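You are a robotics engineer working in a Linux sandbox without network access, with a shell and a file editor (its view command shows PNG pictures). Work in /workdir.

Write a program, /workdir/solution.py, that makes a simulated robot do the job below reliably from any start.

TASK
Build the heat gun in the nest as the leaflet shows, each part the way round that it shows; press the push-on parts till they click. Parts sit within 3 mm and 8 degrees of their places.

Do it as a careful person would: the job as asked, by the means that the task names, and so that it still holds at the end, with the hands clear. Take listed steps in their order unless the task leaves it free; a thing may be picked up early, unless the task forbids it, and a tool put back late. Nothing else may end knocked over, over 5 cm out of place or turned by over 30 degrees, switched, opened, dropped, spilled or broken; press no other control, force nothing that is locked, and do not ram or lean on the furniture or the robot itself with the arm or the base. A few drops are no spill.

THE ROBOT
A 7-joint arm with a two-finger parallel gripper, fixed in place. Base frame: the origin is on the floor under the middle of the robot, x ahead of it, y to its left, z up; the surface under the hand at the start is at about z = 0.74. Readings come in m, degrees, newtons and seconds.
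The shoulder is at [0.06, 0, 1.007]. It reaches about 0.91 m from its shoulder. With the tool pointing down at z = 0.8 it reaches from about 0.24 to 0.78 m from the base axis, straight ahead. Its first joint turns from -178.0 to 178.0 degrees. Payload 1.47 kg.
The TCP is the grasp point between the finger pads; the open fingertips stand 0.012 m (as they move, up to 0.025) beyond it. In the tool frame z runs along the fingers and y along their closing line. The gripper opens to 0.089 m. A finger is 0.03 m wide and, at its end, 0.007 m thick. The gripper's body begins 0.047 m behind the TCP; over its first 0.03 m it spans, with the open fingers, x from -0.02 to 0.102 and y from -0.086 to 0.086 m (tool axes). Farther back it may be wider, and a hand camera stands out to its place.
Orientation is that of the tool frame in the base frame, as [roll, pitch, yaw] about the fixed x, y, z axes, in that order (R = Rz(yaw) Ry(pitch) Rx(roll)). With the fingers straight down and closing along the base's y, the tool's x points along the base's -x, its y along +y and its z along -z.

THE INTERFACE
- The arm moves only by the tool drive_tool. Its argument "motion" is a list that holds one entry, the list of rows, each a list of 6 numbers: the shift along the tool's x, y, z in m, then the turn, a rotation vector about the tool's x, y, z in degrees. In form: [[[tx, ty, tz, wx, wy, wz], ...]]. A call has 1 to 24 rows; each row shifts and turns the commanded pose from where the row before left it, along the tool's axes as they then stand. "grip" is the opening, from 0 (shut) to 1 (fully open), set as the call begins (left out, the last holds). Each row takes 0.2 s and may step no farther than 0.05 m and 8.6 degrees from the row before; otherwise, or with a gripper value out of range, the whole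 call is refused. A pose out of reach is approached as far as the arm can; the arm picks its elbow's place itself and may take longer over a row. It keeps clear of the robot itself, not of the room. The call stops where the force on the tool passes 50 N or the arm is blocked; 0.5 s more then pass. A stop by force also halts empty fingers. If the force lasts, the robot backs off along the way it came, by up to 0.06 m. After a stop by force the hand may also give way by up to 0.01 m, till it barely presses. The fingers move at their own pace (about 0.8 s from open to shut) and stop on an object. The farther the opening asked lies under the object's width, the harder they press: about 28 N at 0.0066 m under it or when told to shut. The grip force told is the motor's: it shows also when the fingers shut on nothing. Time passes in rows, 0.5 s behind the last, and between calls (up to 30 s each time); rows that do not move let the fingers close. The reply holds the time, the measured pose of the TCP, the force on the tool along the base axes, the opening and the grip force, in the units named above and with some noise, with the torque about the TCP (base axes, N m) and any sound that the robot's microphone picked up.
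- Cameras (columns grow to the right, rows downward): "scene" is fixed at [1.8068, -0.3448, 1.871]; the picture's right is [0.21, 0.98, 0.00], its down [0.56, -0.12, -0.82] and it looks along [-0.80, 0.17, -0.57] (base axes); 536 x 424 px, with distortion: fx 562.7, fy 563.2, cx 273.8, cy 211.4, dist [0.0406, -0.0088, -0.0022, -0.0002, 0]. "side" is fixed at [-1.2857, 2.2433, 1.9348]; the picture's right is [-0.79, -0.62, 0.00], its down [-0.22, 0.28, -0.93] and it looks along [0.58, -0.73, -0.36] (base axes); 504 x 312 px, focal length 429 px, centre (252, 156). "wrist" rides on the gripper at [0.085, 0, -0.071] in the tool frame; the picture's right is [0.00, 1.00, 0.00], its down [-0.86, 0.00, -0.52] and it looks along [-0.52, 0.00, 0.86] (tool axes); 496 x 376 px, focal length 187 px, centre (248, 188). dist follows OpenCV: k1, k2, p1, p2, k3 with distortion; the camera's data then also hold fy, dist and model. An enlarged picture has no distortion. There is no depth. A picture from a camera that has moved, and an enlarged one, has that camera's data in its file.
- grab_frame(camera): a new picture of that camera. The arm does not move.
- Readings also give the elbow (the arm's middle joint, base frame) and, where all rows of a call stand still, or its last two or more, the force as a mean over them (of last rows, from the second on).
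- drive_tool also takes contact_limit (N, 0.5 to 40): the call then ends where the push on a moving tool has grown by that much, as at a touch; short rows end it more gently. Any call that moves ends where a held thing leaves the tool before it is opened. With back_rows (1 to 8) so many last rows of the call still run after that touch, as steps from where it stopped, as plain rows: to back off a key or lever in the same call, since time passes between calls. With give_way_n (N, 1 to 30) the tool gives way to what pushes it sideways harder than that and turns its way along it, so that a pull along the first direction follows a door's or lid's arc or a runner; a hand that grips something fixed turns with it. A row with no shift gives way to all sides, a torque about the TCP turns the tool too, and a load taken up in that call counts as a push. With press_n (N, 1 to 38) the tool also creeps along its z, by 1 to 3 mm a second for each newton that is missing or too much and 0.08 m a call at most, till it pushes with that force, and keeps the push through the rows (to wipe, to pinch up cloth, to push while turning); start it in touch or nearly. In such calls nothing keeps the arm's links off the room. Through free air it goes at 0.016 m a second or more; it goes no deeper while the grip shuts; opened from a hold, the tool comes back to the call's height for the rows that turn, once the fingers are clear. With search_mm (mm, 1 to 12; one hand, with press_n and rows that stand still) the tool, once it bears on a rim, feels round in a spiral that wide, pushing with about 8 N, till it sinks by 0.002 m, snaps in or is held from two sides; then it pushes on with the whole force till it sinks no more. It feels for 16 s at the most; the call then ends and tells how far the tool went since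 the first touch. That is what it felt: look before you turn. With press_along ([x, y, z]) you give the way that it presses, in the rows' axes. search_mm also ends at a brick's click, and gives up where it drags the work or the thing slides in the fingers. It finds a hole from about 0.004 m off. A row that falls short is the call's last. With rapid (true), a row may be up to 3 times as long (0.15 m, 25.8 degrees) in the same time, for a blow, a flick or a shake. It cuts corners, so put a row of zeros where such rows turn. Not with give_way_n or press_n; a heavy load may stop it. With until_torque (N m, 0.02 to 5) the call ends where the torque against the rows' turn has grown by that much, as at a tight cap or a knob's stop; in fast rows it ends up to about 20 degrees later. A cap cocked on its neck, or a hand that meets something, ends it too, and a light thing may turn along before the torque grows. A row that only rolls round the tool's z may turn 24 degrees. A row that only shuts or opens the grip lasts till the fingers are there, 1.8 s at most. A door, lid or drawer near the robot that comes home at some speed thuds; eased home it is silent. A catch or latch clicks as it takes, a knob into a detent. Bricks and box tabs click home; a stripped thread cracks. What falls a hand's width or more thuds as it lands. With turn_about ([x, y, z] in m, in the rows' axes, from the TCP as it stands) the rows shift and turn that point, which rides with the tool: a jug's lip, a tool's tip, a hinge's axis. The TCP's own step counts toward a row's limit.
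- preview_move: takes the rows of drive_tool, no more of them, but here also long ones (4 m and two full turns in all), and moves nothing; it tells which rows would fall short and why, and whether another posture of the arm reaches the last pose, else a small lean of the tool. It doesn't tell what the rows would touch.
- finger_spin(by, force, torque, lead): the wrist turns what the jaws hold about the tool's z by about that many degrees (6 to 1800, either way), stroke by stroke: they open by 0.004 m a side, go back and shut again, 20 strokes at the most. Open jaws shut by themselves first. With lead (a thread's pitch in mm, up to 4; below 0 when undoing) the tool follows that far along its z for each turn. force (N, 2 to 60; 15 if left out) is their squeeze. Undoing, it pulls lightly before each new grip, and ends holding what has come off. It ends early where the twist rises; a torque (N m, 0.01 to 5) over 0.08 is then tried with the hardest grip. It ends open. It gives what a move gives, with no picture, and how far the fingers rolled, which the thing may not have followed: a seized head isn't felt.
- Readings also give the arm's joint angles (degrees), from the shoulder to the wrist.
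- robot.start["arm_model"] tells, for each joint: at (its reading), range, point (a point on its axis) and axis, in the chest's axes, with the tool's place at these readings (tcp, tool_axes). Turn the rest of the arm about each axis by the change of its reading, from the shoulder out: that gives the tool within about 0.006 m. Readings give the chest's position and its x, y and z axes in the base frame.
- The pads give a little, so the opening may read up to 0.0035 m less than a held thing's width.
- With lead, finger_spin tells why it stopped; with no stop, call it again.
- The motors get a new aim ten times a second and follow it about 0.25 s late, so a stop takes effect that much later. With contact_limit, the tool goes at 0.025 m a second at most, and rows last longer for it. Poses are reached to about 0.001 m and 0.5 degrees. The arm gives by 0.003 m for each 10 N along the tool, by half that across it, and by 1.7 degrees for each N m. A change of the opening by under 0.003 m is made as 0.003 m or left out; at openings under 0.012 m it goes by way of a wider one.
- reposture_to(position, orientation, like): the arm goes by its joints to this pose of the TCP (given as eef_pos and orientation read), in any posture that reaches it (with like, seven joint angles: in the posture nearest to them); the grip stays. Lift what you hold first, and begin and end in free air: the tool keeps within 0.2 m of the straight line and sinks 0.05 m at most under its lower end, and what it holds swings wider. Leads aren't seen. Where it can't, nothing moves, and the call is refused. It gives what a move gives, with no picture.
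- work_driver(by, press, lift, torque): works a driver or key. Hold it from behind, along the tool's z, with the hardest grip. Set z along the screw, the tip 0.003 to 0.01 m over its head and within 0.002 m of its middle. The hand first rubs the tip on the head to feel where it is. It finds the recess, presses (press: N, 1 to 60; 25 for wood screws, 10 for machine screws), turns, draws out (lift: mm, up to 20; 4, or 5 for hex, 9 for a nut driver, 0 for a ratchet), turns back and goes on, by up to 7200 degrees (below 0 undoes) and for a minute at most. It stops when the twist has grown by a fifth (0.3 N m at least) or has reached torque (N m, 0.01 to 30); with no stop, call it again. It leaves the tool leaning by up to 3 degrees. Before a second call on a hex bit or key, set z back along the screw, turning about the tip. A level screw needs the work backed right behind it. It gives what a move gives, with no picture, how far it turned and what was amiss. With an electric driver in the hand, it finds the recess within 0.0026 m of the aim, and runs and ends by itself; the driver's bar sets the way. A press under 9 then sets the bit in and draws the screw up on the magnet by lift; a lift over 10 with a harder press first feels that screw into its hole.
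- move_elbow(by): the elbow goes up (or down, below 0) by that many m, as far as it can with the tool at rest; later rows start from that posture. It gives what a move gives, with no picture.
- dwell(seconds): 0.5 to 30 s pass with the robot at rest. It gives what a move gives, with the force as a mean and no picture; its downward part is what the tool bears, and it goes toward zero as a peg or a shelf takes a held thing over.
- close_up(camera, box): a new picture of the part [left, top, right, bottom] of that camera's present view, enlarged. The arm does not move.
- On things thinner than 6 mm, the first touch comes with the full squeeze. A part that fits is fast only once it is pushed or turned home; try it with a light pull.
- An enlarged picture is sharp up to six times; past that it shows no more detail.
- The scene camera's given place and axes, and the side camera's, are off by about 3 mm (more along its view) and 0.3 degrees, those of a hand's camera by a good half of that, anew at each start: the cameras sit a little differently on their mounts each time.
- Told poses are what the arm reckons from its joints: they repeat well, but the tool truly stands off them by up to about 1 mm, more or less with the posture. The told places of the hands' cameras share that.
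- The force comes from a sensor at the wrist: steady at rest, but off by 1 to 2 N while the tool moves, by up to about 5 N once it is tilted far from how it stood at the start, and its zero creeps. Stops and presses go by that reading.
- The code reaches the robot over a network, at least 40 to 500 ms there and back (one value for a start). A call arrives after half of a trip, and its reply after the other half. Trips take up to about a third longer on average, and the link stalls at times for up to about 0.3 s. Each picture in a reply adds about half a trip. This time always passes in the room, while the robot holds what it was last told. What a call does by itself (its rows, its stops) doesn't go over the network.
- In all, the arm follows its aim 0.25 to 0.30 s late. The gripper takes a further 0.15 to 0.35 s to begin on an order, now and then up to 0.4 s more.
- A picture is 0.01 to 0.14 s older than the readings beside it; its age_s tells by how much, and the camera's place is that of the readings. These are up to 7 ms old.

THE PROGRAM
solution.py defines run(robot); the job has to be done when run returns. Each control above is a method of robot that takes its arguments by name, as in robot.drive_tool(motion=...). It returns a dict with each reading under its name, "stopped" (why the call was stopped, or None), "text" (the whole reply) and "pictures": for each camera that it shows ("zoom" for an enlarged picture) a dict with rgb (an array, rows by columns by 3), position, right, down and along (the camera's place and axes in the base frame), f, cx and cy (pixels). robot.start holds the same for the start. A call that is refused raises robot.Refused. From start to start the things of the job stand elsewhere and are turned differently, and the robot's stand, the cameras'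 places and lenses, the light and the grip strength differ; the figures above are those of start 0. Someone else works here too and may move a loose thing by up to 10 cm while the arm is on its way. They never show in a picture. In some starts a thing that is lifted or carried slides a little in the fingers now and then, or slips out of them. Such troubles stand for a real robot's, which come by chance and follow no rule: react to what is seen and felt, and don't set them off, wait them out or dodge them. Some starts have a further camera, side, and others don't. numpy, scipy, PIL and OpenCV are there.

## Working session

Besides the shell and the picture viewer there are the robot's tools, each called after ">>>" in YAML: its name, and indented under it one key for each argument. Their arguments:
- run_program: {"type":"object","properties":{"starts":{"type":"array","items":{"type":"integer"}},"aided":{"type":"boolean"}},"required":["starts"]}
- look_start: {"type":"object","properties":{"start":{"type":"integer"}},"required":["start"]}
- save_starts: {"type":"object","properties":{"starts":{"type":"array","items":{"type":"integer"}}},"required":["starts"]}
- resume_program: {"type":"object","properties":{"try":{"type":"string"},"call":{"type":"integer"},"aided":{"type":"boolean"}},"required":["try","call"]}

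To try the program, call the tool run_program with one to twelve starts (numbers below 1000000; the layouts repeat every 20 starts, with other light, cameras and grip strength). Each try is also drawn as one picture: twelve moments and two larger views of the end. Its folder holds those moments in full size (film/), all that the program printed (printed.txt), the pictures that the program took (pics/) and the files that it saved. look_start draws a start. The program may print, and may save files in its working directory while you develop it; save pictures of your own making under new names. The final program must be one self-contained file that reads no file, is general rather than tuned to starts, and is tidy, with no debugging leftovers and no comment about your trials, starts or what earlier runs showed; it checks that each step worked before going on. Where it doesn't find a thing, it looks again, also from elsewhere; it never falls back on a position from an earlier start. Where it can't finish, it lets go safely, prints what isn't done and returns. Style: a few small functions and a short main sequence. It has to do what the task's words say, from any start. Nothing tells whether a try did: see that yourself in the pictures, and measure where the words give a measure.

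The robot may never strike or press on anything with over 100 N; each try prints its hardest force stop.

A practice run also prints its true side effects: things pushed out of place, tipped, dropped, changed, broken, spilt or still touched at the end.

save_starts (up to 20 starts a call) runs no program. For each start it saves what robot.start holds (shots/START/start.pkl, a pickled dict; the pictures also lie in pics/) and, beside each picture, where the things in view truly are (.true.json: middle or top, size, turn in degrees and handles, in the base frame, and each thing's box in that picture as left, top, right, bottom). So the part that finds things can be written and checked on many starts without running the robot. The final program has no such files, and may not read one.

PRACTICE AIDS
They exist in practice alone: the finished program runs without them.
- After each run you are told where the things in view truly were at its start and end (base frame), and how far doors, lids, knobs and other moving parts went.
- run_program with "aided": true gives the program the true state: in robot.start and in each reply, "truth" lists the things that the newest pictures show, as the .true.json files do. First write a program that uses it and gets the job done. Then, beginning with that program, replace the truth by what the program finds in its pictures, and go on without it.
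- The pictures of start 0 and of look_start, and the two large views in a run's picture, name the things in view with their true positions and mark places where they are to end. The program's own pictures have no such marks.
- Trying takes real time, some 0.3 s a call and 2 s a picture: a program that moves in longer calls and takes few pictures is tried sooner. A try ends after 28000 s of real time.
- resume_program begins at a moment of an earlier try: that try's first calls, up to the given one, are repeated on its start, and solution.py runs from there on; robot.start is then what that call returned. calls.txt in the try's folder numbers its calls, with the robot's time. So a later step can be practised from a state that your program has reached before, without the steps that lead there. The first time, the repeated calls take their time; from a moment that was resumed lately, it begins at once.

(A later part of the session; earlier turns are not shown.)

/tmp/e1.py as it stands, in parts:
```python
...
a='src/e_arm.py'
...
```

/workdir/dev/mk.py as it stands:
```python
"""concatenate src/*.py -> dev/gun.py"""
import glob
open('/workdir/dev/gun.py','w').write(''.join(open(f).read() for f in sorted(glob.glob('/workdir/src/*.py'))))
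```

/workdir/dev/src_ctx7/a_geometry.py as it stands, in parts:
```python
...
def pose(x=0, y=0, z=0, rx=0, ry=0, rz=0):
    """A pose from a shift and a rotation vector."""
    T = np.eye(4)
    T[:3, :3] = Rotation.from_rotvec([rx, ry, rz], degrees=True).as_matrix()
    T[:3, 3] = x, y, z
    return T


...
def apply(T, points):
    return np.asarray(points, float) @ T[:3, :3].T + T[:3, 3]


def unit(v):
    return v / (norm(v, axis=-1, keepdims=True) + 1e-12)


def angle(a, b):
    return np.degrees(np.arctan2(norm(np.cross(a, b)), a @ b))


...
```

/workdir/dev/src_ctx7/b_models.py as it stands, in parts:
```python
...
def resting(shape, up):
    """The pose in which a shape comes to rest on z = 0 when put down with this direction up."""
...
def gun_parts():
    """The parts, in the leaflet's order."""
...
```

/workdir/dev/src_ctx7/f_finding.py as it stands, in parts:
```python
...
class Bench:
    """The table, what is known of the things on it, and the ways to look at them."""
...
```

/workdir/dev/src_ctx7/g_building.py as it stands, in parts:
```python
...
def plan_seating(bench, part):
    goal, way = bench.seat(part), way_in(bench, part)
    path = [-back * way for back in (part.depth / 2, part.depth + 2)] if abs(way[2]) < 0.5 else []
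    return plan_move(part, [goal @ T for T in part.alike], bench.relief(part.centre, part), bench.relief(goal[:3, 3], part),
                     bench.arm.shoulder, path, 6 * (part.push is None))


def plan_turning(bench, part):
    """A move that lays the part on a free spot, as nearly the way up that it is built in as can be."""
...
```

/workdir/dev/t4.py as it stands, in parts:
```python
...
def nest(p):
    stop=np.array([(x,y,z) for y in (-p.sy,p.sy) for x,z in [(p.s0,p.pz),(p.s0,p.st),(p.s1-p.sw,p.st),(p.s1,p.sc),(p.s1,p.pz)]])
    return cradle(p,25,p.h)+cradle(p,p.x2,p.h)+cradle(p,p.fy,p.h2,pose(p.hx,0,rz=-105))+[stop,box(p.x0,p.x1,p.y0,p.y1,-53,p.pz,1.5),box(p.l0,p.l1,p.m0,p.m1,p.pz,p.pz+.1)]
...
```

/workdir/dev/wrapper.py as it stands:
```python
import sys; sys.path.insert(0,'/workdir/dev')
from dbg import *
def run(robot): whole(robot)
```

```bash
cd /workdir && for r in 012 013 015; do grep -h -B1 -i "left the tool" runs/${r}_start15/printed.txt | cut -c1-300; done; grep -B6 -A12 "left the tool" runs/023_start15/log.txt | cut -c1-220; ls runs | tr '\n' ' '
```

```text
  > sight nest
   #95 t215 18r [-72.6 -246.1 -106.6]  -> [387.4 -114.5 889.4] F[-0.4 0.0 0.7] M[0.01 -0.06 -0.01] g17.1/2 joints allow a turn about the tool's z of: [170.0, -230.0] | stopped in row 5: the held thing left the tool; the commanded pose is now the measured one
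   lack [-0.40 -0.20 0.50] [0.00 0.00 -0.00]
#101 t220 4r [-0.4 0.3 -10.5]  -> [385.6 -117.8 800.4] F[0.0 0.0 0.3] M[0.01 -0.01 -0.01] g30.0/1 stopped in row 4: the held thing left the tool; the commanded pose is now the measured one
  > sight nest
   #93 t209 18r [-71.5 -245.2 -109.1]  -> [385.9 -119.2 888.1] F[-0.2 -0.2 0.3] M[0.04 0.00 -0.01] g30.5/1 stopped in row 4: the held thing left the tool; the commanded pose is now the measured one
--
  > sight nest
   #106 t234 18r [-68.7 -242.1 -107.4]  -> [386.8 137.2 887.7] F[0.2 -0.2 0.6] M[0.04 0.02 -0.01] g31.1/0 stopped in row 18: the held thing left the tool; the commanded pose is now the measured one
  #373 t778 1r [0.0 0.0 0.0] {'grip': 0.0} -> [276.2 401.9 780.8] F[0.1 -0.2 0.4] M[0.04 0.02 0.00] J[-33 18 -70 34] g26.0/28 
 > line_up capacitor
  > way_in capacitor
  > entry capacitor
   > way_in capacitor
  > sight lower half
   #374 t781 24r [-175.7 136.8 -106.5]  -> [299.7 336.7 888.9] F[-0.1 -0.2 0.4] M[0.02 0.01 0.01] J[-44 -6 -25 49] g0.0/23 heard: thud | stopped in row 9: the held thing left the tool; the commanded pose is now the measu
   !! sight the capacitor is not where it was
  !! line_up the capacitor is not where it was
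 > recover capacitor
  #375 t782 1r [-0.0 0.0 0.0]  -> [299.7 336.7 888.9] F[-0.2 -0.2 0.1] M[0.03 -0.02 0.01] J[-44 -6 -25 49] g0.0/22 
  #376 t786 10r [-16.9 -65.2 -1.9] {'grip': 1} -> [232.2 336.3 890.9] F[-0.2 -0.1 0.2] M[0.01 0.00 0.00] J[-34 -10 8 50] g88.8/0 
     lack(gun) [-0.10 -0.70 -0.21] [0.10 0.00 -0.09]
  #379 t789 10r [-84.9 97.2 23.4] {'grip': 1} -> [264.0 212.9 867.4] F[-0.1 0.0 0.1] M[0.01 0.00 0.00] J[-35 -23 18 50] g88.8/0 
     lack(gun) [0.43 0.78 0.03] [0.10 -0.10 0.04]
  search capacitor 380 0.72 [324.0 282.5 745.4]
 > plan_seating capacitor
  > way_in capacitor
  plan capacitor NONE 0.4s
002_start1 003_start0 004_start0 005_start15 006_start15 007_start15 008_start15 009_start15 010_start0 011_start0 011_start13 011_start19 011_start2 011_start5 011_start6 012_start15 013_start15 014_start15 015_start15 016_start15 017_start15 018_start15 019_start15 020_start15 021_start15 022_start15 023_start15 024_start15 025_start15 026_start15 027_start0 027_start2 028_start0 028_start2 029_start0 030_start0 031_start0 032_start1 032_start3 033_start4 033_start5 033_start6 033_start7 034_start15 035_start0 035_start4 035_start6 035_start7 036_start15 036_start2 
```

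```bash
cd /workdir && cat > dev/t28.py <<'E'
"""turning chains from every stable rest"""
from gv import *
import sys,gun
class A: shoulder=np.array([60,0,1007.]); load=None
def bench_for(name):
    b=Bench(A()); b.nest.pose=pose(515,200,794,rz=-90); b.leaflet.pose=pose(800,100,740)
    b.top=np.zeros((1000,800),bool); b.top[(1000-650)//2:(1000+750)//2,(500+230)//2:(500+900)//2]=True
    for p in b.parts:
        if p.name==name: return b,p
        p.pose=b.nest.pose@p.seat; p.seated=True
def stable(p):
    out=[]
    rng=np.random.default_rng(0)
    for u in unit(rng.normal(size=(400,3))):
        r=resting(p.shape,u); up=r[2,:3]
        for o in out:
            if min(angle((a[:3,:3]@up),o[0][2,:3]) for a in p.alike)<9: o[1]+=1; break
        else: out.append([r,1])
    return sorted(out,key=lambda o:-o[1])
if __name__=='__main__':
  for name in sys.argv[1:] or [p.name for p in gun_parts()]:
    b,p=bench_for(name)
    for r,n in stable(p):
        known=min(angle((a[:3,:3]@r[2,:3]),q[2,:3]) for a in p.alike for q in p.rests)<9
        out=f'{name} up{r[2,:3].round(2)} {n/4:.0f}% {"" if known else "UNMODELLED"}:'
        p.pose=pose(430,-200,740,rz=37)@pose(*-apply(r,p.shape.centre)[:2])@r; t=time.time()
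        for k in range(4):
            m=plan_seating(b,p)
            if m: out+=f' seat m{m.merit:.1f} sh{m.short:.1f}'; break
            try: m=plan_turning(b,p)
            except Trouble as e: out+=' NO PICK'; break
            p.pose=m.goal; out+=f' ->{m.goal[2,:3].round(1)} m{m.merit:.1f} sh{m.short:.1f}'
        else: out+=' LOOP!!!'
        print(out,f'{time.time()-t:.0f}s',flush=True)
E
cd dev && (python t28.py "lower half" heater "vane ring" motor "fan wheel" "air grille" trigger switch board > /tmp/a.txt & python t28.py cutout inlet capacitor "upper half" "heat shield" nozzle knob "grip pad" > /tmp/b.txt; wait; cat /tmp/a.txt /tmp/b.txt)
```

```text
lower half up[0. 0. 1.] 56% : seat m12.5 sh0.0 1s
lower half up[ 0.05 -0.03 -1.  ] 40% UNMODELLED: NO PICK 1s
lower half up[0.98 0.2  0.08] 2% UNMODELLED: NO PICK 1s
lower half up[0.26 0.97 0.  ] 1% UNMODELLED: NO PICK 1s
heater up[ 0.19 -0.98 -0.03] 96% : seat m12.3 sh0.0 1s
heater up[0. 0. 1.] 2% UNMODELLED: seat m7.5 sh0.0 1s
heater up[ 0.  0. -1.] 2% UNMODELLED: NO PICK 1s
vane ring up[0. 0. 1.] 89% : ->[1. 0. 0.] m-3.0 sh0.0 seat m10.9 sh1.1 41s
vane ring up[-0.92 -0.38  0.  ] 11% : seat m10.4 sh1.1 7s
motor up[ 0.2  -0.98  0.  ] 94% : seat m4.4 sh5.6 1s
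motor up[0. 0. 1.] 6% : seat m2.3 sh4.8 6s
motor up[ 0.  0. -1.] 0% UNMODELLED: seat m0.1 sh5.7 8s
fan wheel up[0. 0. 1.] 35% : ->[1. 0. 0.] m5.8 sh0.0 seat m9.4 sh0.0 44s
fan wheel up[-0.92 -0.38  0.  ] 33% : seat m9.3 sh0.0 16s
fan wheel up[ 0.  0. -1.] 32% : ->[1. 0. 0.] m5.9 sh0.0 seat m9.5 sh0.0 40s
air grille up[0. 0. 1.] 93% : NO PICK 90s
air grille up[-0.92 -0.38  0.  ] 7% : seat m13.4 sh0.2 2s
trigger up[-0.98 -0.17  0.  ] 27% : ->[-0. -0.  1.] m-4.7 sh0.0 seat m10.9 sh1.3 2s
trigger up[-0. -0.  1.] 17% : seat m10.6 sh1.3 1s
trigger up[-0. -0. -1.] 17% : ->[-1.  -0.2  0. ] m-4.0 sh0.0 ->[-1.  -0.2  0. ] m4.5 sh0.0 ->[-1.  -0.2  0. ] m4.5 sh0.0 ->[-1.  -0.2  0. ] m4.5 sh0.0 LOOP!!! 6s
trigger up[0.9  0.44 0.  ] 16% : NO PICK 2s
trigger up[0.06 1.   0.  ] 9% : NO PICK 2s
trigger up[ 0. -1.  0.] 8% : NO PICK 3s
trigger up[ 0.18 -0.98  0.  ] 5% UNMODELLED: NO PICK 3s
trigger up[ 0.83 -0.56  0.  ] 0% UNMODELLED: NO PICK 2s
switch up[1. 0. 0.] 52% : seat m-1.3 sh4.2 1s
switch up[ 0. -1.  0.] 25% : ->[0. 1. 0.] m14.7 sh0.0 ->[0. 1. 0.] m14.7 sh0.0 ->[0. 1. 0.] m14.7 sh0.0 ->[0. 1. 0.] m14.7 sh0.0 LOOP!!! 8s
switch up[ 0.  0. -1.] 17% : ->[1. 0. 0.] m8.8 sh0.0 ->[1. 0. 0.] m14.6 sh0.0 ->[1. 0. 0.] m14.6 sh0.0 ->[1. 0. 0.] m14.6 sh0.0 LOOP!!! 6s
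switch up[0. 0. 1.] 7% : seat m12.0 sh1.2 1s
board up[-0.99  0.   -0.16] 25% : NO PICK 3s
board up[0. 0. 1.] 21% : seat m10.9 sh0.7 0s
board up[ 0.99  0.   -0.16] 16% : NO PICK 3s
board up[ 0.   -1.   -0.08] 13% : ->[ 0.  -1.  -0.1] m13.9 sh0.0 ->[ 0.  -1.  -0.1] m13.9 sh0.0 ->[ 0.  -1.  -0.1] m13.9 sh0.0 ->[ 0.  -1.  -0.1] m13.9 sh0.0 LOOP!!! 5s
board up[ 0.    1.   -0.09] 10% : ->[0. 0. 1.] m8.4 sh0.0 seat m11.0 sh0.7 1s
board up[ 0.    0.65 -0.76] 8% UNMODELLED: ->[ 0.   1.  -0.1] m9.4 sh0.0 seat m1.8 sh4.7 2s
board up[ 0.  0. -1.] 7% : NO PICK 4s
cutout up[ 0. -1.  0.] 63% : ->[0. 1. 0.] m13.0 sh0.0 ->[0. 1. 0.] m13.1 sh0.0 ->[0. 1. 0.] m13.1 sh0.0 ->[0. 1. 0.] m13.1 sh0.0 LOOP!!! 8s
cutout up[-1.  0.  0.] 22% : ->[0. 0. 1.] m9.0 sh0.0 seat m6.6 sh1.3 4s
cutout up[-0.  0. -1.] 11% : ->[1. 0. 0.] m8.9 sh0.0 ->[1. 0. 0.] m14.7 sh0.0 ->[1. 0. 0.] m14.7 sh0.0 ->[1. 0. 0.] m14.7 sh0.0 LOOP!!! 7s
cutout up[0. 0. 1.] 4% : seat m6.8 sh1.3 2s
inlet up[0. 1. 0.] 25% : ->[0. 0. 1.] m9.1 sh0.0 seat m14.4 sh0.3 2s
inlet up[ 0. -1.  0.] 25% : ->[ 0. -1.  0.] m14.6 sh0.0 ->[ 0. -1.  0.] m14.6 sh0.0 ->[ 0. -1.  0.] m14.6 sh0.0 ->[ 0. -1.  0.] m14.6 sh0.0 LOOP!!! 13s
inlet up[-1.  0.  0.] 18% : seat m7.5 sh0.0 1s
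inlet up[-0.  0. -1.] 14% : ->[-1.  0.  0.] m8.8 sh0.0 seat m7.6 sh0.0 3s
inlet up[1. 0. 0.] 11% : ->[0. 0. 1.] m8.0 sh0.0 seat m14.1 sh0.3 2s
inlet up[0. 0. 1.] 6% : seat m14.0 sh0.3 1s
capacitor up[ 0. -1.  0.] 65% : ->[0. 1. 0.] m13.0 sh0.0 ->[0. 1. 0.] m13.1 sh0.0 ->[0. 1. 0.] m13.1 sh0.0 ->[0. 1. 0.] m13.1 sh0.0 LOOP!!! 8s
capacitor up[-1.  0.  0.] 20% : ->[0. 0. 1.] m9.1 sh0.0 seat m5.0 sh1.3 4s
capacitor up[ 0.  0. -1.] 12% : ->[1. 0. 0.] m8.9 sh0.0 ->[0. 0. 1.] m9.0 sh0.0 seat m5.0 sh1.3 5s
capacitor up[0. 0. 1.] 4% : seat m5.2 sh1.3 2s
upper half up[-0.08  0.05 -1.  ] 56% UNMODELLED: NO PICK 1s
upper half up[0. 0. 1.] 42% : seat m6.3 sh0.0 1s
upper half up[ 0.11  0.02 -0.99] 2% UNMODELLED: NO PICK 1s
upper half up[0.26 0.97 0.  ] 1% UNMODELLED: NO PICK 1s
heat shield up[ 0.19 -0.97 -0.16] 65% : seat m9.7 sh0.0 1s
heat shield up[0. 0. 1.] 22% : seat m5.2 sh0.0 3s
heat shield up[ 0.  0. -1.] 13% : ->[ 1.   0.  -0.2] m8.5 sh0.0 seat m10.1 sh0.0 21s
nozzle up[ 0.18 -0.91 -0.36] 85% : seat m8.8 sh0.0 1s
nozzle up[0. 0. 1.] 14% : seat m5.6 sh0.0 3s
nozzle up[ 0.  0. -1.] 1% UNMODELLED: ->[ 0.9  0.  -0.4] m9.4 sh0.0 seat m9.2 sh0.0 22s
knob up[ 0.2  -0.98  0.  ] 48% : ->[1. 0. 0.] m8.2 sh0.0 ->[1. 0. 0.] m9.9 sh0.0 ->[1. 0. 0.] m9.9 sh0.0 ->[1. 0. 0.] m9.9 sh0.0 LOOP!!! 6s
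knob up[ 0.  0. -1.] 33% : ->[ 0.  0. -1.] m11.2 sh0.0 ->[ 0.  0. -1.] m11.2 sh0.0 ->[ 0.  0. -1.] m11.2 sh0.0 ->[ 0.  0. -1.] m11.2 sh0.0 LOOP!!! 67s
knob up[0. 0. 1.] 19% : seat m10.7 sh0.0 1s
grip pad up[ 0.  0. -1.] 42% : ->[1. 0. 0.] m-0.6 sh0.0 seat m0.0 sh0.0 4s
grip pad up[0. 0. 1.] 34% : seat m10.2 sh0.0 2s
grip pad up[-1.  0.  0.] 20% : seat m-0.1 sh0.0 2s
grip pad up[0. 1. 0.] 3% UNMODELLED: seat m0.3 sh0.0 1s
```

```bash
cd /workdir && cp dev/wrapper.py solution.py
```

```text
(no output)
```

>>> run_program:
  starts: [8,9,10,11,12,13]

```text
start 8: the program ran to its end; ended at 1498 s after 665 calls; force stops 0; side effects: none; picture: runs/037_start8/film.png
truly, at the start (base frame, m): lower housing half middle [0.367, -0.052, 0.758], turned -89.0 degrees; air grille middle [0.545, -0.232, 0.774], turned 10.0 degrees; vane ring middle [0.552, -0.275, 0.774], turned 7.0 degrees; heater cartridge middle [0.608, -0.205, 0.772], turned 3.0 degrees; fan motor middle [0.283, 0.084, 0.767], turned -104.0 degrees; ceramic cutout middle [0.425, 0.31, 0.754], turned 80.0 degrees; trigger switch middle [0.285, 0.222, 0.754], turned 89.0 degrees; speed board middle [0.601, 0.309, 0.754], turned 78.0 degrees; block capacitor middle [0.281, 0.17, 0.754], turned 129.0 degrees; mains inlet middle [0.298, 0.509, 0.755], turned 135.0 degrees; trigger middle [0.308, 0.297, 0.751], turned -97.0 degrees; fan wheel middle [0.342, -0.387, 0.748], turned 133.0 degrees; upper housing half middle [0.481, 0.45, 0.759], turned -81.0 degrees; heat shield middle [0.536, -0.165, 0.778], turned -81.0 degrees; spot nozzle middle [0.551, -0.029, 0.755], turned 75.0 degrees; grip pad middle [0.303, -0.212, 0.745], turned 15.0 degrees
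truly, at the end (base frame, m): lower housing half middle [0.445, 0.155, 0.783], turned -90.0 degrees; air grille middle [0.515, 0.243, 0.793], turned -2.0 degrees; heater cartridge middle [0.516, 0.073, 0.794], turned 171.0 degrees; fan motor middle [0.516, 0.187, 0.793], turned 180.0 degrees; trigger middle [0.443, 0.154, 0.793], turned -102.0 degrees; fan wheel middle [0.516, 0.211, 0.793], turned 0.0 degrees; upper housing half middle [0.445, 0.155, 0.813], turned -90.0 degrees; heat shield middle [0.516, 0.052, 0.793], turned 135.0 degrees; spot nozzle middle [0.516, -0.001, 0.792], turned 0.0 degrees; grip pad middle [0.428, 0.177, 0.819], turned 90.0 degrees; heat knob middle [0.516, 0.174, 0.83], turned -118.0 degrees; leaflet middle [0.748, 0.21, 0.873], turned -93.0 degrees; parts rest middle [0.571, -0.212, 0.751], turned -82.0 degrees

start 9: the program ran to its end; ended at 32 s after 33 calls; force stops 0; side effects: none; picture: runs/037_start9/film.png
truly, at the start (base frame, m): lower housing half middle [0.387, -0.228, 0.758], turned -91.0 degrees; air grille middle [0.563, -0.403, 0.774], turned -2.0 degrees; vane ring middle [0.561, -0.447, 0.774], turned -5.0 degrees; heater cartridge middle [0.63, -0.39, 0.772], turned -9.0 degrees; fan motor middle [0.531, -0.215, 0.767], turned -126.0 degrees; ceramic cutout middle [0.39, 0.162, 0.754], turned 6.0 degrees; trigger switch middle [0.624, 0.004, 0.754], turned 144.0 degrees; speed board middle [0.291, 0.342, 0.754], turned 4.0 degrees; block capacitor middle [0.537, 0.131, 0.754], turned -170.0 degrees; mains inlet middle [0.442, 0.152, 0.755], turned 52.0 degrees; trigger middle [0.262, 0.094, 0.751], turned 98.0 degrees; fan wheel middle [0.622, -0.137, 0.748], turned 67.0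 degrees; upper housing half middle [0.546, 0.346, 0.759], turned 73.0 degrees; heat shield middle [0.567, -0.336, 0.778], turned -93.0 degrees; spot nozzle middle [0.386, -0.444, 0.755], turned -162.0 degrees; grip pad middle [0.573, -0.562, 0.745], turned -56.0 degrees
truly, at the end (base frame, m): lower housing half middle [0.387, -0.228, 0.758], turned -91.0 degrees; air grille middle [0.563, -0.403, 0.774], turned -2.0 degrees; vane ring middle [0.561, -0.447, 0.774], turned -5.0 degrees; heater cartridge middle [0.63, -0.39, 0.772], turned -9.0 degrees; fan motor middle [0.531, -0.215, 0.767], turned -126.0 degrees; ceramic cutout middle [0.39, 0.162, 0.754], turned 6.0 degrees; trigger switch middle [0.624, 0.004, 0.754], turned 144.0 degrees; speed board middle [0.291, 0.342, 0.754], turned 4.0 degrees; block capacitor middle [0.537, 0.131, 0.754], turned -170.0 degrees; mains inlet middle [0.442, 0.152, 0.755], turned 52.0 degrees; trigger middle [0.262, 0.094, 0.751], turned 98.0 degrees; fan wheel middle [0.622, -0.137, 0.748], turned 67.0 degrees; upper housing half middle [0.546, 0.346, 0.759], turned 73.0 degrees; heat shield middle [0.567, -0.336, 0.778], turned -93.0 degrees; spot nozzle middle [0.386, -0.444, 0.755], turned -162.0 degrees; grip pad middle [0.573, -0.562, 0.745], turned -56.0 degrees
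Stopped: the arm was stopped on its way. Not fitted: lower half, heater, vane ring, motor, fan wheel, air grille, trigger, switch, board, cutout, inlet, capacitor, upper half, heat shield, nozzle, knob, grip pad

start 10: the program ran to its end; ended at 1271 s after 616 calls; force stops 0; side effects: none; picture: runs/037_start10/film.png
truly, at the start (base frame, m): lower housing half middle [0.47, -0.177, 0.758], turned -88.0 degrees; air grille middle [0.641, -0.378, 0.774], turned 3.0 degrees; vane ring middle [0.642, -0.422, 0.774], turned 0.0 degrees; heater cartridge middle [0.706, -0.359, 0.772], turned -3.0 degrees; fan motor middle [0.671, -0.125, 0.767], turned -3.0 degrees; ceramic cutout middle [0.599, 0.241, 0.754], turned 66.0 degrees; trigger switch middle [0.427, 0.289, 0.754], turned -99.0 degrees; speed board middle [0.375, -0.025, 0.754], turned -137.0 degrees; block capacitor middle [0.74, 0.047, 0.754], turned 176.0 degrees; mains inlet middle [0.516, 0.25, 0.755], turned 106.0 degrees; trigger middle [0.678, 0.26, 0.751], turned -61.0 degrees; fan wheel middle [0.801, -0.269, 0.748], turned 178.0 degrees; upper housing half middle [0.657, 0.437, 0.759], turned 165.0 degrees; heat shield middle [0.639, -0.311, 0.778], turned -88.0 degrees; spot nozzle middle [0.49, -0.441, 0.755], turned 156.0 degrees; grip pad middle [0.379, -0.349, 0.745], turned -129.0 degrees
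truly, at the end (base frame, m): lower housing half middle [0.545, 0.055, 0.783], turned -90.0 degrees; air grille middle [0.615, 0.143, 0.793], turned -177.0 degrees; vane ring middle [0.614, 0.051, 0.793], turned 180.0 degrees; heater cartridge middle [0.615, -0.027, 0.794], turned 172.0 degrees; fan motor middle [0.615, 0.086, 0.793], turned 0.0 degrees; ceramic cutout middle [0.573, 0.065, 0.792], turned 75.0 degrees; trigger switch middle [0.55, 0.079, 0.792], turned -105.0 degrees; speed board middle [0.512, 0.081, 0.792], turned -104.0 degrees; block capacitor middle [0.484, 0.089, 0.792], turned 75.0 degrees; mains inlet middle [0.463, 0.094, 0.793], turned -105.0 degrees; trigger middle [0.543, 0.054, 0.793], turned -103.0 degrees; fan wheel middle [0.615, 0.11, 0.793], turned 0.0 degrees; upper housing half middle [0.545, 0.055, 0.813], turned -90.0 degrees; heat shield middle [0.615, -0.048, 0.793], turned 72.0 degrees; spot nozzle middle [0.615, -0.1, 0.792], turned 0.0 degrees; grip pad middle [0.527, 0.077, 0.819], turned -90.0 degrees

start 11: the program ran to its end; ended at 1462 s after 702 calls; force stops 0; side effects: none; picture: runs/037_start11/film.png
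truly, at the start (base frame, m): lower housing half middle [0.417, -0.012, 0.758], turned -90.0 degrees; air grille middle [0.665, -0.21, 0.774], turned 19.0 degrees; vane ring middle [0.678, -0.252, 0.774], turned 16.0 degrees; heater cartridge middle [0.722, -0.173, 0.772], turned 12.0 degrees; fan motor middle [0.477, -0.26, 0.767], turned -18.0 degrees; ceramic cutout middle [0.318, 0.435, 0.754], turned 72.0 degrees; trigger switch middle [0.406, 0.397, 0.754], turned 154.0 degrees; speed board middle [0.67, 0.247, 0.754], turned 53.0 degrees; block capacitor middle [0.422, 0.656, 0.754], turned -156.0 degrees; mains inlet middle [0.446, 0.603, 0.755], turned 53.0 degrees; trigger middle [0.461, 0.465, 0.751], turned 117.0 degrees; fan wheel middle [0.422, -0.193, 0.748], turned 176.0 degrees; upper housing half middle [0.618, 0.513, 0.759], turned 77.0 degrees; heat shield middle [0.644, -0.146, 0.778], turned -72.0 degrees; spot nozzle middle [0.431, -0.351, 0.755], turned -82.0 degrees; grip pad middle [0.66, -0.024, 0.745], turned -8.0 degrees
truly, at the end (base frame, m): lower housing half middle [0.495, 0.204, 0.783], turned -90.0 degrees; trigger middle [0.493, 0.203, 0.793], turned -104.0 degrees; upper housing half middle [0.495, 0.204, 0.813], turned -90.0 degrees; heat shield middle [0.565, 0.101, 0.793], turned 54.0 degrees; spot nozzle middle [0.565, 0.048, 0.792], turned 0.0 degrees; grip pad middle [0.477, 0.226, 0.819], turned 90.0 degrees; heat knob middle [0.565, 0.223, 0.83], turned -155.0 degrees; leaflet middle [0.852, 0.153, 0.873], turned -79.0 degrees

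start 12: the program ran to its end; ended at 1516 s after 660 calls; force stops 0; side effects: none; picture: runs/037_start12/film.png
truly, at the start (base frame, m): lower housing half middle [0.431, -0.129, 0.758], turned -89.0 degrees; air grille middle [0.621, -0.321, 0.774], turned 8.0 degrees; vane ring middle [0.626, -0.365, 0.774], turned 5.0 degrees; heater cartridge middle [0.685, -0.296, 0.772], turned 2.0 degrees; fan motor middle [0.568, -0.152, 0.767], turned -168.0 degrees; ceramic cutout middle [0.413, 0.466, 0.754], turned -40.0 degrees; trigger switch middle [0.363, 0.288, 0.754], turned -97.0 degrees; speed board middle [0.445, 0.561, 0.754], turned 115.0 degrees; block capacitor middle [0.334, 0.109, 0.754], turned -58.0 degrees; mains inlet middle [0.721, 0.216, 0.755], turned 154.0 degrees; trigger middle [0.403, 0.39, 0.751], turned -44.0 degrees; fan wheel middle [0.668, -0.458, 0.748], turned 92.0 degrees; upper housing half middle [0.622, 0.484, 0.759], turned 171.0 degrees; heat shield middle [0.613, -0.255, 0.778], turned -83.0 degrees; spot nozzle middle [0.667, -0.131, 0.755], turned 120.0 degrees; grip pad middle [0.464, -0.407, 0.745], turned 73.0 degrees
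truly, at the end (base frame, m): lower housing half middle [0.495, 0.105, 0.783], turned -90.0 degrees; air grille middle [0.566, 0.192, 0.793], turned -178.0 degrees; heater cartridge middle [0.565, 0.023, 0.794], turned 170.0 degrees; trigger middle [0.492, 0.105, 0.793], turned -108.0 degrees; upper housing half middle [0.495, 0.104, 0.813], turned -90.0 degrees; heat shield middle [0.565, 0.002, 0.793], turned 162.0 degrees; spot nozzle middle [0.565, -0.05, 0.792], turned 0.0 degrees; grip pad middle [0.477, 0.127, 0.819], turned 90.0 degrees; heat knob middle [0.565, 0.124, 0.83], turned 83.0 degrees; leaflet middle [0.859, 0.059, 0.873], turned -90.0 degrees

start 13: the program ran to its end; ended at 1330 s after 637 calls; force stops 0; side effects: none; picture: runs/037_start13/film.png
truly, at the start (base frame, m): lower housing half middle [0.441, -0.157, 0.758], turned -86.0 degrees; air grille middle [0.658, -0.349, 0.774], turned -4.0 degrees; vane ring middle [0.654, -0.392, 0.774], turned -7.0 degrees; heater cartridge middle [0.725, -0.338, 0.772], turned -11.0 degrees; fan motor middle [0.415, -0.45, 0.767], turned 169.0 degrees; ceramic cutout middle [0.369, 0.243, 0.754], turned -55.0 degrees; trigger switch middle [0.48, 0.225, 0.754], turned -125.0 degrees; speed board middle [0.509, 0.287, 0.754], turned -75.0 degrees; block capacitor middle [0.524, 0.356, 0.754], turned 115.0 degrees; mains inlet middle [0.438, 0.476, 0.755], turned -36.0 degrees; trigger middle [0.316, 0.142, 0.751], turned -66.0 degrees; fan wheel middle [0.518, -0.329, 0.748], turned 0.0 degrees; upper housing half middle [0.687, 0.431, 0.759], turned 83.0 degrees; heat shield middle [0.664, -0.282, 0.778], turned -95.0 degrees; spot nozzle middle [0.655, -0.149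, 0.755], turned 120.0 degrees; grip pad middle [0.422, -0.312, 0.745], turned 3.0 degrees
truly, at the end (base frame, m): lower housing half middle [0.494, 0.055, 0.783], turned -90.0 degrees; air grille middle [0.564, 0.142, 0.793], turned -1.0 degrees; heater cartridge middle [0.565, -0.027, 0.794], turned 174.0 degrees; trigger middle [0.493, 0.054, 0.793], turned -101.0 degrees; upper housing half middle [0.494, 0.055, 0.813], turned -90.0 degrees; heat shield middle [0.565, -0.048, 0.793], turned 89.0 degrees; spot nozzle middle [0.565, -0.1, 0.792], turned 0.0 degrees; grip pad middle [0.477, 0.077, 0.819], turned 90.0 degrees; heat knob middle [0.565, 0.074, 0.83], turned 171.0 degrees; leaflet middle [0.85, 0.05, 0.873], turned -98.0 degrees
```

```bash
cd /workdir; cut -c1-400 runs/037_start9/log.txt; python dev/ins.py 037_start8 037_start10 037_start11 037_start12 037_start13 | grep -v "^   che" | sed 's/H\[[^]]*\]//g' | cut -c1-220
```

```text
#1 t6 24r [234.1 -260.7 -32.7] {'grip': 1} -> [350.5 -379.9 1038.9] F[0.4 0.5 -0.2] M[-0.07 0.06 -0.03] J[-116 35 50 64] g88.8/0 
#2 t10 18r [234.7 205.6 -12.2] {'grip': 1} -> [60.3 -533.1 1068.0] F[0.3 0.3 -0.1] M[-0.03 0.05 -0.02] J[-133 13 -9 46] g88.8/0 
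#7 t14 13r [-7.7 -279.0 -3.6] {'grip': 1} -> [326.8 -461.1 1069.0] F[0.0 0.1 -0.1] M[-0.01 0.00 0.00] J[-122 21 -15 47] g88.8/0 
#12 t18 13r [-6.6 -278.8 -3.5] {'grip': 1} -> [522.3 -266.3 1069.2] F[0.6 -0.1 -0.2] M[0.02 0.08 -0.01] J[-115 29 -20 50] g88.8/0 
#17 t21 13r [-7.8 -279.0 -3.5] {'grip': 1} -> [592.9 0.6 1069.3] F[0.2 -0.2 -0.3] M[0.03 0.00 0.01] J[-112 38 -26 54] g88.8/0 
#22 t25 13r [-7.4 -278.8 -3.3] {'grip': 1} -> [521.7 267.1 1070.2] F[0.5 -0.1 -0.2] M[0.03 0.06 0.02] J[-110 44 -30 58] g88.8/0 
#27 t29 13r [-7.6 -279.0 -3.0] {'grip': 1} -> [326.4 462.7 1069.8] F[0.2 -0.3 -0.3] M[0.06 0.02 0.01] J[-111 38 -26 54] g88.8/0 
#32 t31 13r [-7.5 -279.0 -2.8] {'grip': 1} -> [199.5 515.2 1069.4] F[0.2 -0.1 -0.6] M[0.07 0.04 0.02] J[-112 36 -24 53] g88.8/0 out of reach, approached as far as the arm can: row 7 (row 7: the arm would meet the robot's body; short by 0.018 m and 2.0 degrees)
> stand_clear 
 #33 t32 2r [16.8 0.1 -36.3]  -> [199.9 515.2 1069.4] F[0.2 0.1 -0.5] M[0.03 0.03 0.01] J[-112 36 -24 53] g88.8/0 out of reach, approached as far as the arm can: row 1 (row 1: the arm would meet the robot's body; short by 0.02 m and 0.0 degrees)
== end real 29s cpu 2s
--- 037_start8

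lower half: m12.5 w42 sh0.0 tip[70.1 -96.6 -12.0] ins(-0.1,-0.9)  
heater: m10.6 w34.9 sh0.0 tip[212.1 -0.9 -10.4] ins(0.6,-0.6) che:heat[0.0 -0.7 -1.1 -0.7 0.6 -0.0]0.66
vane ring: m8.2 w8 sh1.1 tip[98.5 -0.1 12.4] ins(0.4,0.6) che:vane[0.5 -0.5 -0.3 0.0 -0.1 -0.2]0.65
motor: m2.3 w27.6 sh4.8 tip[82.4 -1.0 0.3] ins(-0.2,0.3) che:moto[-0.5 0.9 -1.4 -0.0 -1.5 -0.3]0.57
fan wheel: m5.9 w44.4 sh0.0 tip[582.8 -182.0 -44.8]
fan wheel: m9.4 w16 sh0.0 tip[39.6 -1.5 14.9] LU SNAP     che:fan [1.6 -1.1 -0.0 0.1 -0.7 0.6]0.73
air grille: m13.8 w6 sh0.0 tip[6.3 0.1 11.3] ins(-0.2,0.9) che:air [0.5 -0.8 -0.4 0.0 0.2 0.0]0.68
trigger: m10.6 w30.2 sh1.3 tip[96.3 -72.5 -0.5] ins(0.3,0.8) che:trig[0.3 -0.2 -1.1 1.1 2.9 0.1]0.74
switch: m11.7 w26 sh1.3 tip[64.6 -63.0 -0.4] ins(0.1,0.2) che:swit[-0.1 -0.2 -0.3 -0.2 -0.1 0.2]0.75
board: m10.9 w18.1 sh0.7 tip[69.3 -99.0 0.1] ins(0.1,0.5) che:boar[-0.0 -0.0 0.6 -0.5 0.2 -0.1]0.73
cutout: m6.3 w24 sh5.6 tip[86.2 -35.7 -0.3] ins(-0.2,0.1) che:cuto[0.2 0.2 0.5 -0.2 0.1 0.0]0.71
inlet: m14.0 w24 sh0.3 tip[55.2 -151.9 0.9] insT(0.1,-0.8) che:inle[-0.4 -0.2 0.7 0.3 -0.1 -0.3]0.72
capacitor: m4.7 w26 sh1.3 tip[58.0 -142.0 -0.4] ins(-0.5,-0.4) che:capa[0.4 -0.3 -0.3 -0.3 0.2 -0.1]0.78  
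upper half: m5.9 w58 sh0.0 tip[45.2 0.4 1.6] ins(0.1,-1.2) preT(0.2,-4.0) SNAP 
heat shield: m10.7 w57.0 sh0.0 tip[192.2 -0.4 -13.0] insT(-1.8,-0.1) SNAP che:heat[0.8 -0.2 0.0 -0.3 -0.2 0.2]0.71
nozzle: m9.3 w39.6 sh0.0 tip[242.1 -0.3 -14.0] insT(-5.0,-0.2) SNAP che:nozz[1.2 -0.1 -0.1 0.3 -0.4 -0.3]0.57
knob: m10.8 w22 sh0.0 tip[74.8 -0.1 30.8] ins(-0.1,-1.3) SNAP che:knob[0.1 -0.1 0.3 0.3 0.1 -0.1]0.60
grip pad: m9.6 w23 sh0.0 tip[72.3 -88.3 23.1] insT(0.4,-0.3) SNAP che:grip[-0.2 -1.4 -1.4 2.3 -0.8 0.1]0.69  
--- 037_start10

lower half: m12.9 w42 sh0.0 tip[70.1 -96.6 -12.0] ins(0.1,-0.9)  
heater: m4.1 w34.9 sh0.0 tip[239.8 -0.9 -14.7] ins(-0.1,-0.9) che:heat[1.2 0.7 -2.0 -4.8 0.9 -0.1]0.64
vane ring: m7.3 w8 sh1.1 tip[99.4 0.2 12.8] ins(-0.1,0.4) che:vane[0.1 -1.0 -0.3 0.1 -0.1 0.2]0.72
motor: m1.5 w27.6 sh5.6 tip[81.7 1.4 -1.7] ins(-0.3,0.2) che:moto[-0.6 0.5 -0.6 0.1 1.0 -0.5]0.55
fan wheel: m5.1 w44.4 sh0.0 tip[281.4 -151.8 -43.5] layT(-1.2,-0.8)
fan wheel: m9.4 w16 sh0.0 tip[42.2 1.2 14.8] LU SNAP     che:fan [1.3 -1.1 -0.2 0.1 -0.4 0.8]0.70
air grille: m13.3 w6 sh0.2 tip[7.1 -0.1 11.5] ins(-0.0,-1.2) che:air [0.1 -0.6 -0.4 0.0 0.0 0.1]0.65
trigger: m10.7 w30.2 sh1.3 tip[99.2 -73.0 -0.4] ins(0.3,0.2) che:trig[0.4 0.0 -0.6 1.0 4.0 0.4]0.72
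switch: m12.1 w26 sh1.3 tip[65.0 -63.2 -0.5] ins(0.1,-0.1) che:swit[-0.0 0.2 0.3 -0.2 -0.5 -0.1]0.80
board: m10.8 w18.1 sh0.0 tip[70.1 -98.8 1.3] ins(0.4,-1.5) che:boar[0.0 0.3 0.8 -0.6 0.1 0.7]0.71
cutout: m6.5 w24 sh5.3 tip[86.9 -36.1 -0.4] ins(0.2,0.6) che:cuto[0.1 0.5 0.1 -0.5 0.1 -0.0]0.73
inlet: m14.0 w24 sh0.3 tip[55.9 -151.9 1.2] insT(-0.0,-1.6) che:inle[-0.1 0.1 1.1 0.8 -0.1 -0.1]0.69
capacitor: m5.0 w26 sh1.3 tip[58.3 -141.3 -0.2] ins(-0.2,0.0) che:capa[0.1 0.2 1.0 -0.1 0.2 -0.1]0.77    
upper half: m5.1 w58 sh0.0 tip[43.7 0.2 3.6] insT(0.0,-1.8) preT(-0.3,-3.9) SNAP  
heat shield: m10.8 w57.0 sh0.0 tip[192.9 0.5 -12.7] ins(-1.2,-0.6) SNAP che:heat[-0.0 -0.2 -0.2 -0.3 -0.5 0.1]0.69
nozzle: m10.4 w39.6 sh0.0 tip[237.0 0.2 -14.5] insT(-5.2,-0.4) SNAP che:nozz[1.1 0.3 -0.7 0.1 0.1 -0.1]0.58
knob: m10.5 w22 sh0.0 tip[75.5 0.1 30.9] ins(0.2,-2.0) SNAP che:knob[0.1 -0.1 -0.2 0.6 0.3 0.0]0.64
grip pad: m10.4 w23 sh0.0 tip[72.5 -88.4 23.2] ins(-0.1,-0.6) SNAP che:grip[-0.1 -0.2 -1.3 1.8 -0.6 -0.1]0.68 
--- 037_start11

lower half: m12.5 w42 sh0.0 tip[70.1 -96.6 -12.0] ins(0.8,-2.1)  
heater: m9.7 w34.9 sh0.0 tip[238.7 0.2 -13.8] ins(-0.1,-1.1) che:heat[0.1 0.1 -0.8 -0.9 0.7 -0.1]0.69
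vane ring: m8.2 w8 sh1.1 tip[98.6 -0.1 12.7] ins(-0.3,0.3) che:vane[0.2 -0.6 -0.2 0.1 0.4 0.0]0.58
motor: m2.0 w27.6 sh4.8 tip[82.4 0.8 0.5] ins(0.1,-0.2) che:moto[0.0 0.1 -0.7 -0.0 -1.1 -0.5]0.63
fan wheel: m5.9 w44.4 sh0.0 tip[500.7 -132.4 -42.9] DROP !!lay_down !!build_in
fan wheel: m5.9 w44.4 sh0.0 tip[500.7 -132.4 -42.9] layT(0.3,-0.3)
fan wheel: m9.4 w16 sh0.0 tip[39.8 0.3 15.0] LU SNAP     che:fan [1.2 -0.9 -0.1 0.1 -0.3 0.5]0.73
air grille: m13.8 w6 sh0.0 tip[6.6 0.7 11.7] ins(0.2,-1.2) che:air [0.4 0.6 -0.5 -0.0 0.3 -0.1]0.67
trigger: m10.7 w30.2 sh1.3 tip[98.9 -71.6 0.0] ins(-0.2,0.3) che:trig[0.5 0.0 -0.4 1.2 2.5 0.3]0.75
switch: m12.1 w26 sh1.3 tip[64.7 -62.3 -0.8] ins(-0.2,-0.7) che:swit[-0.0 1.1 0.8 0.0 -0.3 -0.4]0.72
board: m11.0 w18.1 sh0.7 tip[69.6 -98.2 -0.0] ins(0.3,-1.4) che:boar[0.3 1.4 1.7 -0.4 0.2 0.1]0.74
cutout: m6.4 w24 sh5.2 tip[86.3 -34.5 -0.6] ins(0.1,-0.2) che:cuto[0.7 0.3 0.2 -0.6 -0.0 0.4]0.70
inlet: m13.1 w17 sh0.0 tip[61.3 -151.0 0.4] insT(-0.1,-2.0) che:inle[0.4 -0.2 0.6 0.3 0.1 0.0]0.77
capacitor: m2.6 w26 sh4.5 tip[63.1 -121.8 3.5] insT(0.6,-7.2) ins(-0.0,-0.1) che:capa[0.8 -0.4 0.4 -0.4 0.1 0.1]0.73    
upper half: m6.6 w58 sh0.0 tip[45.6 -0.2 1.6] ins(-0.0,-2.1) preT(-0.0,-4.0) SNAP 
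heat shield: m10.7 w57.0 sh0.0 tip[192.6 0.5 -12.3] ins(-0.2,-0.1) SNAP che:heat[-0.7 -0.3 -1.0 0.6 0.1 0.1]0.70
nozzle: m10.1 w39.6 sh0.0 tip[242.0 0.3 -12.4] insT(-4.5,-0.5) SNAP che:nozz[0.7 0.2 0.3 -0.1 -0.1 -0.4]0.61
knob: m10.8 w22 sh0.0 tip[75.2 0.7 31.1] ins(0.8,-2.6) SNAP che:knob[-0.1 0.0 0.2 0.6 0.1 -0.0]0.61
grip pad: m10.3 w64 sh0.0 tip[72.5 -87.4 23.3] ins(0.2,-0.8) SNAP che:grip[0.8 -0.3 -2.5 -1.2 -1.4 -0.3]0.74 
--- 037_start12

lower half: m12.7 w42 sh0.0 tip[70.1 -96.6 -12.0] insT(-0.1,-1.5)  
heater: m9.5 w34.9 sh0.0 tip[239.3 0.3 -11.0] ins(-0.4,-1.5) che:heat[0.7 0.3 1.0 -0.3 -0.7 -0.3]0.62
vane ring: m8.7 w8 sh1.8 tip[97.0 15.8 9.9] ins(0.3,-0.5) che:vane[-0.5 -0.8 0.2 0.1 -0.2 -0.0]0.40
motor: m2.3 w27.6 sh4.8 tip[82.2 -0.3 1.1] ins(-0.0,0.4) che:moto[-0.8 0.5 0.3 0.2 -1.5 0.2]0.60
fan wheel: m5.9 w44.4 sh0.0 tip[462.2 -169.5 -44.3] layT(-0.1,-1.0)
fan wheel: m9.5 w16 sh0.0 tip[39.2 -1.0 15.3] LU SNAP     che:fan [1.1 0.1 0.6 0.0 0.1 -0.1]0.70
air grille: m13.7 w6 sh0.2 tip[6.9 -0.8 12.0] ins(0.3,-0.8) che:air [0.1 0.9 -0.1 -0.0 -0.7 0.0]0.55
trigger: m10.7 w30.2 sh1.3 tip[98.7 -74.0 0.2] ins(-0.1,0.2) che:trig[0.1 1.4 -0.6 1.4 1.9 -5.2]0.69
switch: m12.0 w26 sh1.3 tip[64.7 -63.8 0.2] ins(0.4,-0.1) che:swit[-0.4 0.5 0.5 0.0 -0.1 -0.1]0.77
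board: m10.9 w18.1 sh0.0 tip[70.4 -97.6 1.4] insT(-0.2,-3.3) che:boar[-0.0 -1.1 1.3 0.7 -0.2 0.1]0.68
cutout: m5.7 w24 sh2.3 tip[87.2 -32.6 1.9] ins(0.4,0.0) che:cuto[-0.9 -1.1 0.6 0.8 -0.1 -0.0]0.65
inlet: m13.4 w24 sh0.3 tip[56.3 -150.8 1.1] insT(-0.3,-1.0) che:inle[0.0 -0.5 0.1 -0.0 0.2 0.1]0.74
capacitor: m4.8 w26 sh1.3 tip[58.3 -142.7 0.1] ins(-0.0,-0.4) che:capa[-0.1 -0.2 0.7 -0.5 0.0 0.1]0.75  
upper half: m5.0 w58 sh0.0 tip[44.2 -0.2 4.1] insT(0.2,-2.2) preT(-0.1,-4.7) SNAP  
heat shield: m10.7 w57.0 sh0.0 tip[192.7 -0.4 -11.6] ins(-1.4,-0.3) SNAP che:heat[0.1 -0.1 0.1 -0.4 -0.5 0.1]0.66
nozzle: m10.2 w39.6 sh0.0 tip[240.9 -0.4 -10.7] insT(-4.9,-0.2) SNAP che:nozz[0.2 -0.1 -0.2 0.1 0.2 0.1]0.53 !!plan_turning !!build_in
knob: m10.6 w22 sh0.0 tip[75.3 -0.3 31.8] ins(-0.3,-1.4) SNAP che:knob[0.1 -0.4 0.5 0.6 0.3 0.0]0.55
grip pad: m10.3 w23 sh0.0 tip[72.4 -88.4 24.6] insT(0.1,-1.4) SNAP che:grip[0.3 0.5 0.5 1.3 0.3 -0.2]0.59   
--- 037_start13

lower half: m12.7 w42 sh0.0 tip[70.1 -96.6 -12.0] ins(0.3,-0.4)  
heater: m4.1 w34.9 sh0.0 tip[238.6 0.5 -15.9] ins(-0.5,-2.3) che:heat[0.1 0.4 1.3 -0.5 -2.1 -0.3]0.67
vane ring: m7.1 w8 sh1.1 tip[97.3 -0.5 10.7] ins(0.4,0.7) che:vane[-0.0 -1.0 -1.1 0.0 0.3 0.3]0.69
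motor: m2.2 w27.6 sh4.8 tip[81.8 0.4 -0.6] ins(-0.9,0.9) che:moto[0.7 -0.7 -2.3 -0.1 0.4 0.7]0.49
fan wheel: m5.9 w44.4 sh0.0 tip[332.6 -120.9 -46.5]
fan wheel: m9.3 w16 sh0.0 tip[35.6 1.5 16.6] LU SNAP     che:fan [0.8 0.2 -0.3 0.1 -1.6 0.1]0.62
air grille: m13.8 w6 sh0.0 tip[6.3 0.3 -5.1] ins(-0.1,0.3) che:air [0.6 -0.6 -0.8 0.0 -1.0 0.8]0.62
trigger: m10.1 w30.2 sh1.3 tip[98.9 -72.1 -1.0] ins(0.2,0.6) che:trig[0.3 0.1 -0.9 0.8 3.7 0.4]0.71
switch: m12.1 w26 sh1.3 tip[65.1 -63.1 -1.2] ins(0.2,-0.1) che:swit[-0.6 -0.2 -0.3 0.0 0.1 0.2]0.76
board: m11.3 w18.1 sh0.0 tip[69.9 -98.7 0.7] ins(0.2,-0.8) che:boar[0.1 0.2 -0.4 -0.6 0.2 0.7]0.71
cutout: m6.4 w24 sh5.4 tip[86.8 -35.4 -0.4] ins(0.2,-0.2) che:cuto[0.0 0.0 -0.2 -0.6 0.1 0.1]0.68
inlet: m14.4 w24 sh0.3 tip[55.7 -150.7 0.8] ins(0.2,0.2) che:inle[-0.3 0.8 -0.5 -0.5 0.1 -0.1]0.72
capacitor: m5.3 w26 sh1.3 tip[57.9 -141.4 0.2] ins(-0.2,-0.0) che:capa[0.9 0.4 -0.5 -0.9 0.4 0.1]0.68    
upper half: m6.9 w58 sh0.0 tip[43.3 0.3 1.0] ins(-0.0,-1.5) preT(0.7,-3.3) SNAP  
heat shield: m10.7 w57.0 sh0.0 tip[192.4 -0.4 -15.0] ins(-1.6,-0.3) SNAP che:heat[1.6 -0.2 -0.9 0.3 -0.3 -0.2]0.70
nozzle: m10.3 w39.6 sh0.0 tip[236.1 -0.2 -15.3] insT(-4.1,-0.2) SNAP che:nozz[0.3 0.4 0.1 -0.1 -0.7 -0.1]0.62
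knob: m10.0 w22 sh0.0 tip[75.1 0.1 28.8] ins(-0.0,-0.9) insT(0.1,-4.0) preT(0.1,-3.7) SNAP che:knob[0.1 0.2 -1.2 1.1 1.6 -0.5]0.65
grip pad: m10.2 w64 sh0.0 tip[72.0 -87.3 23.1] ins(-0.0,0.5) SNAP che:grip[0.5 -0.7 -2.9 -0.8 -1.5 0.1]0.68 
```

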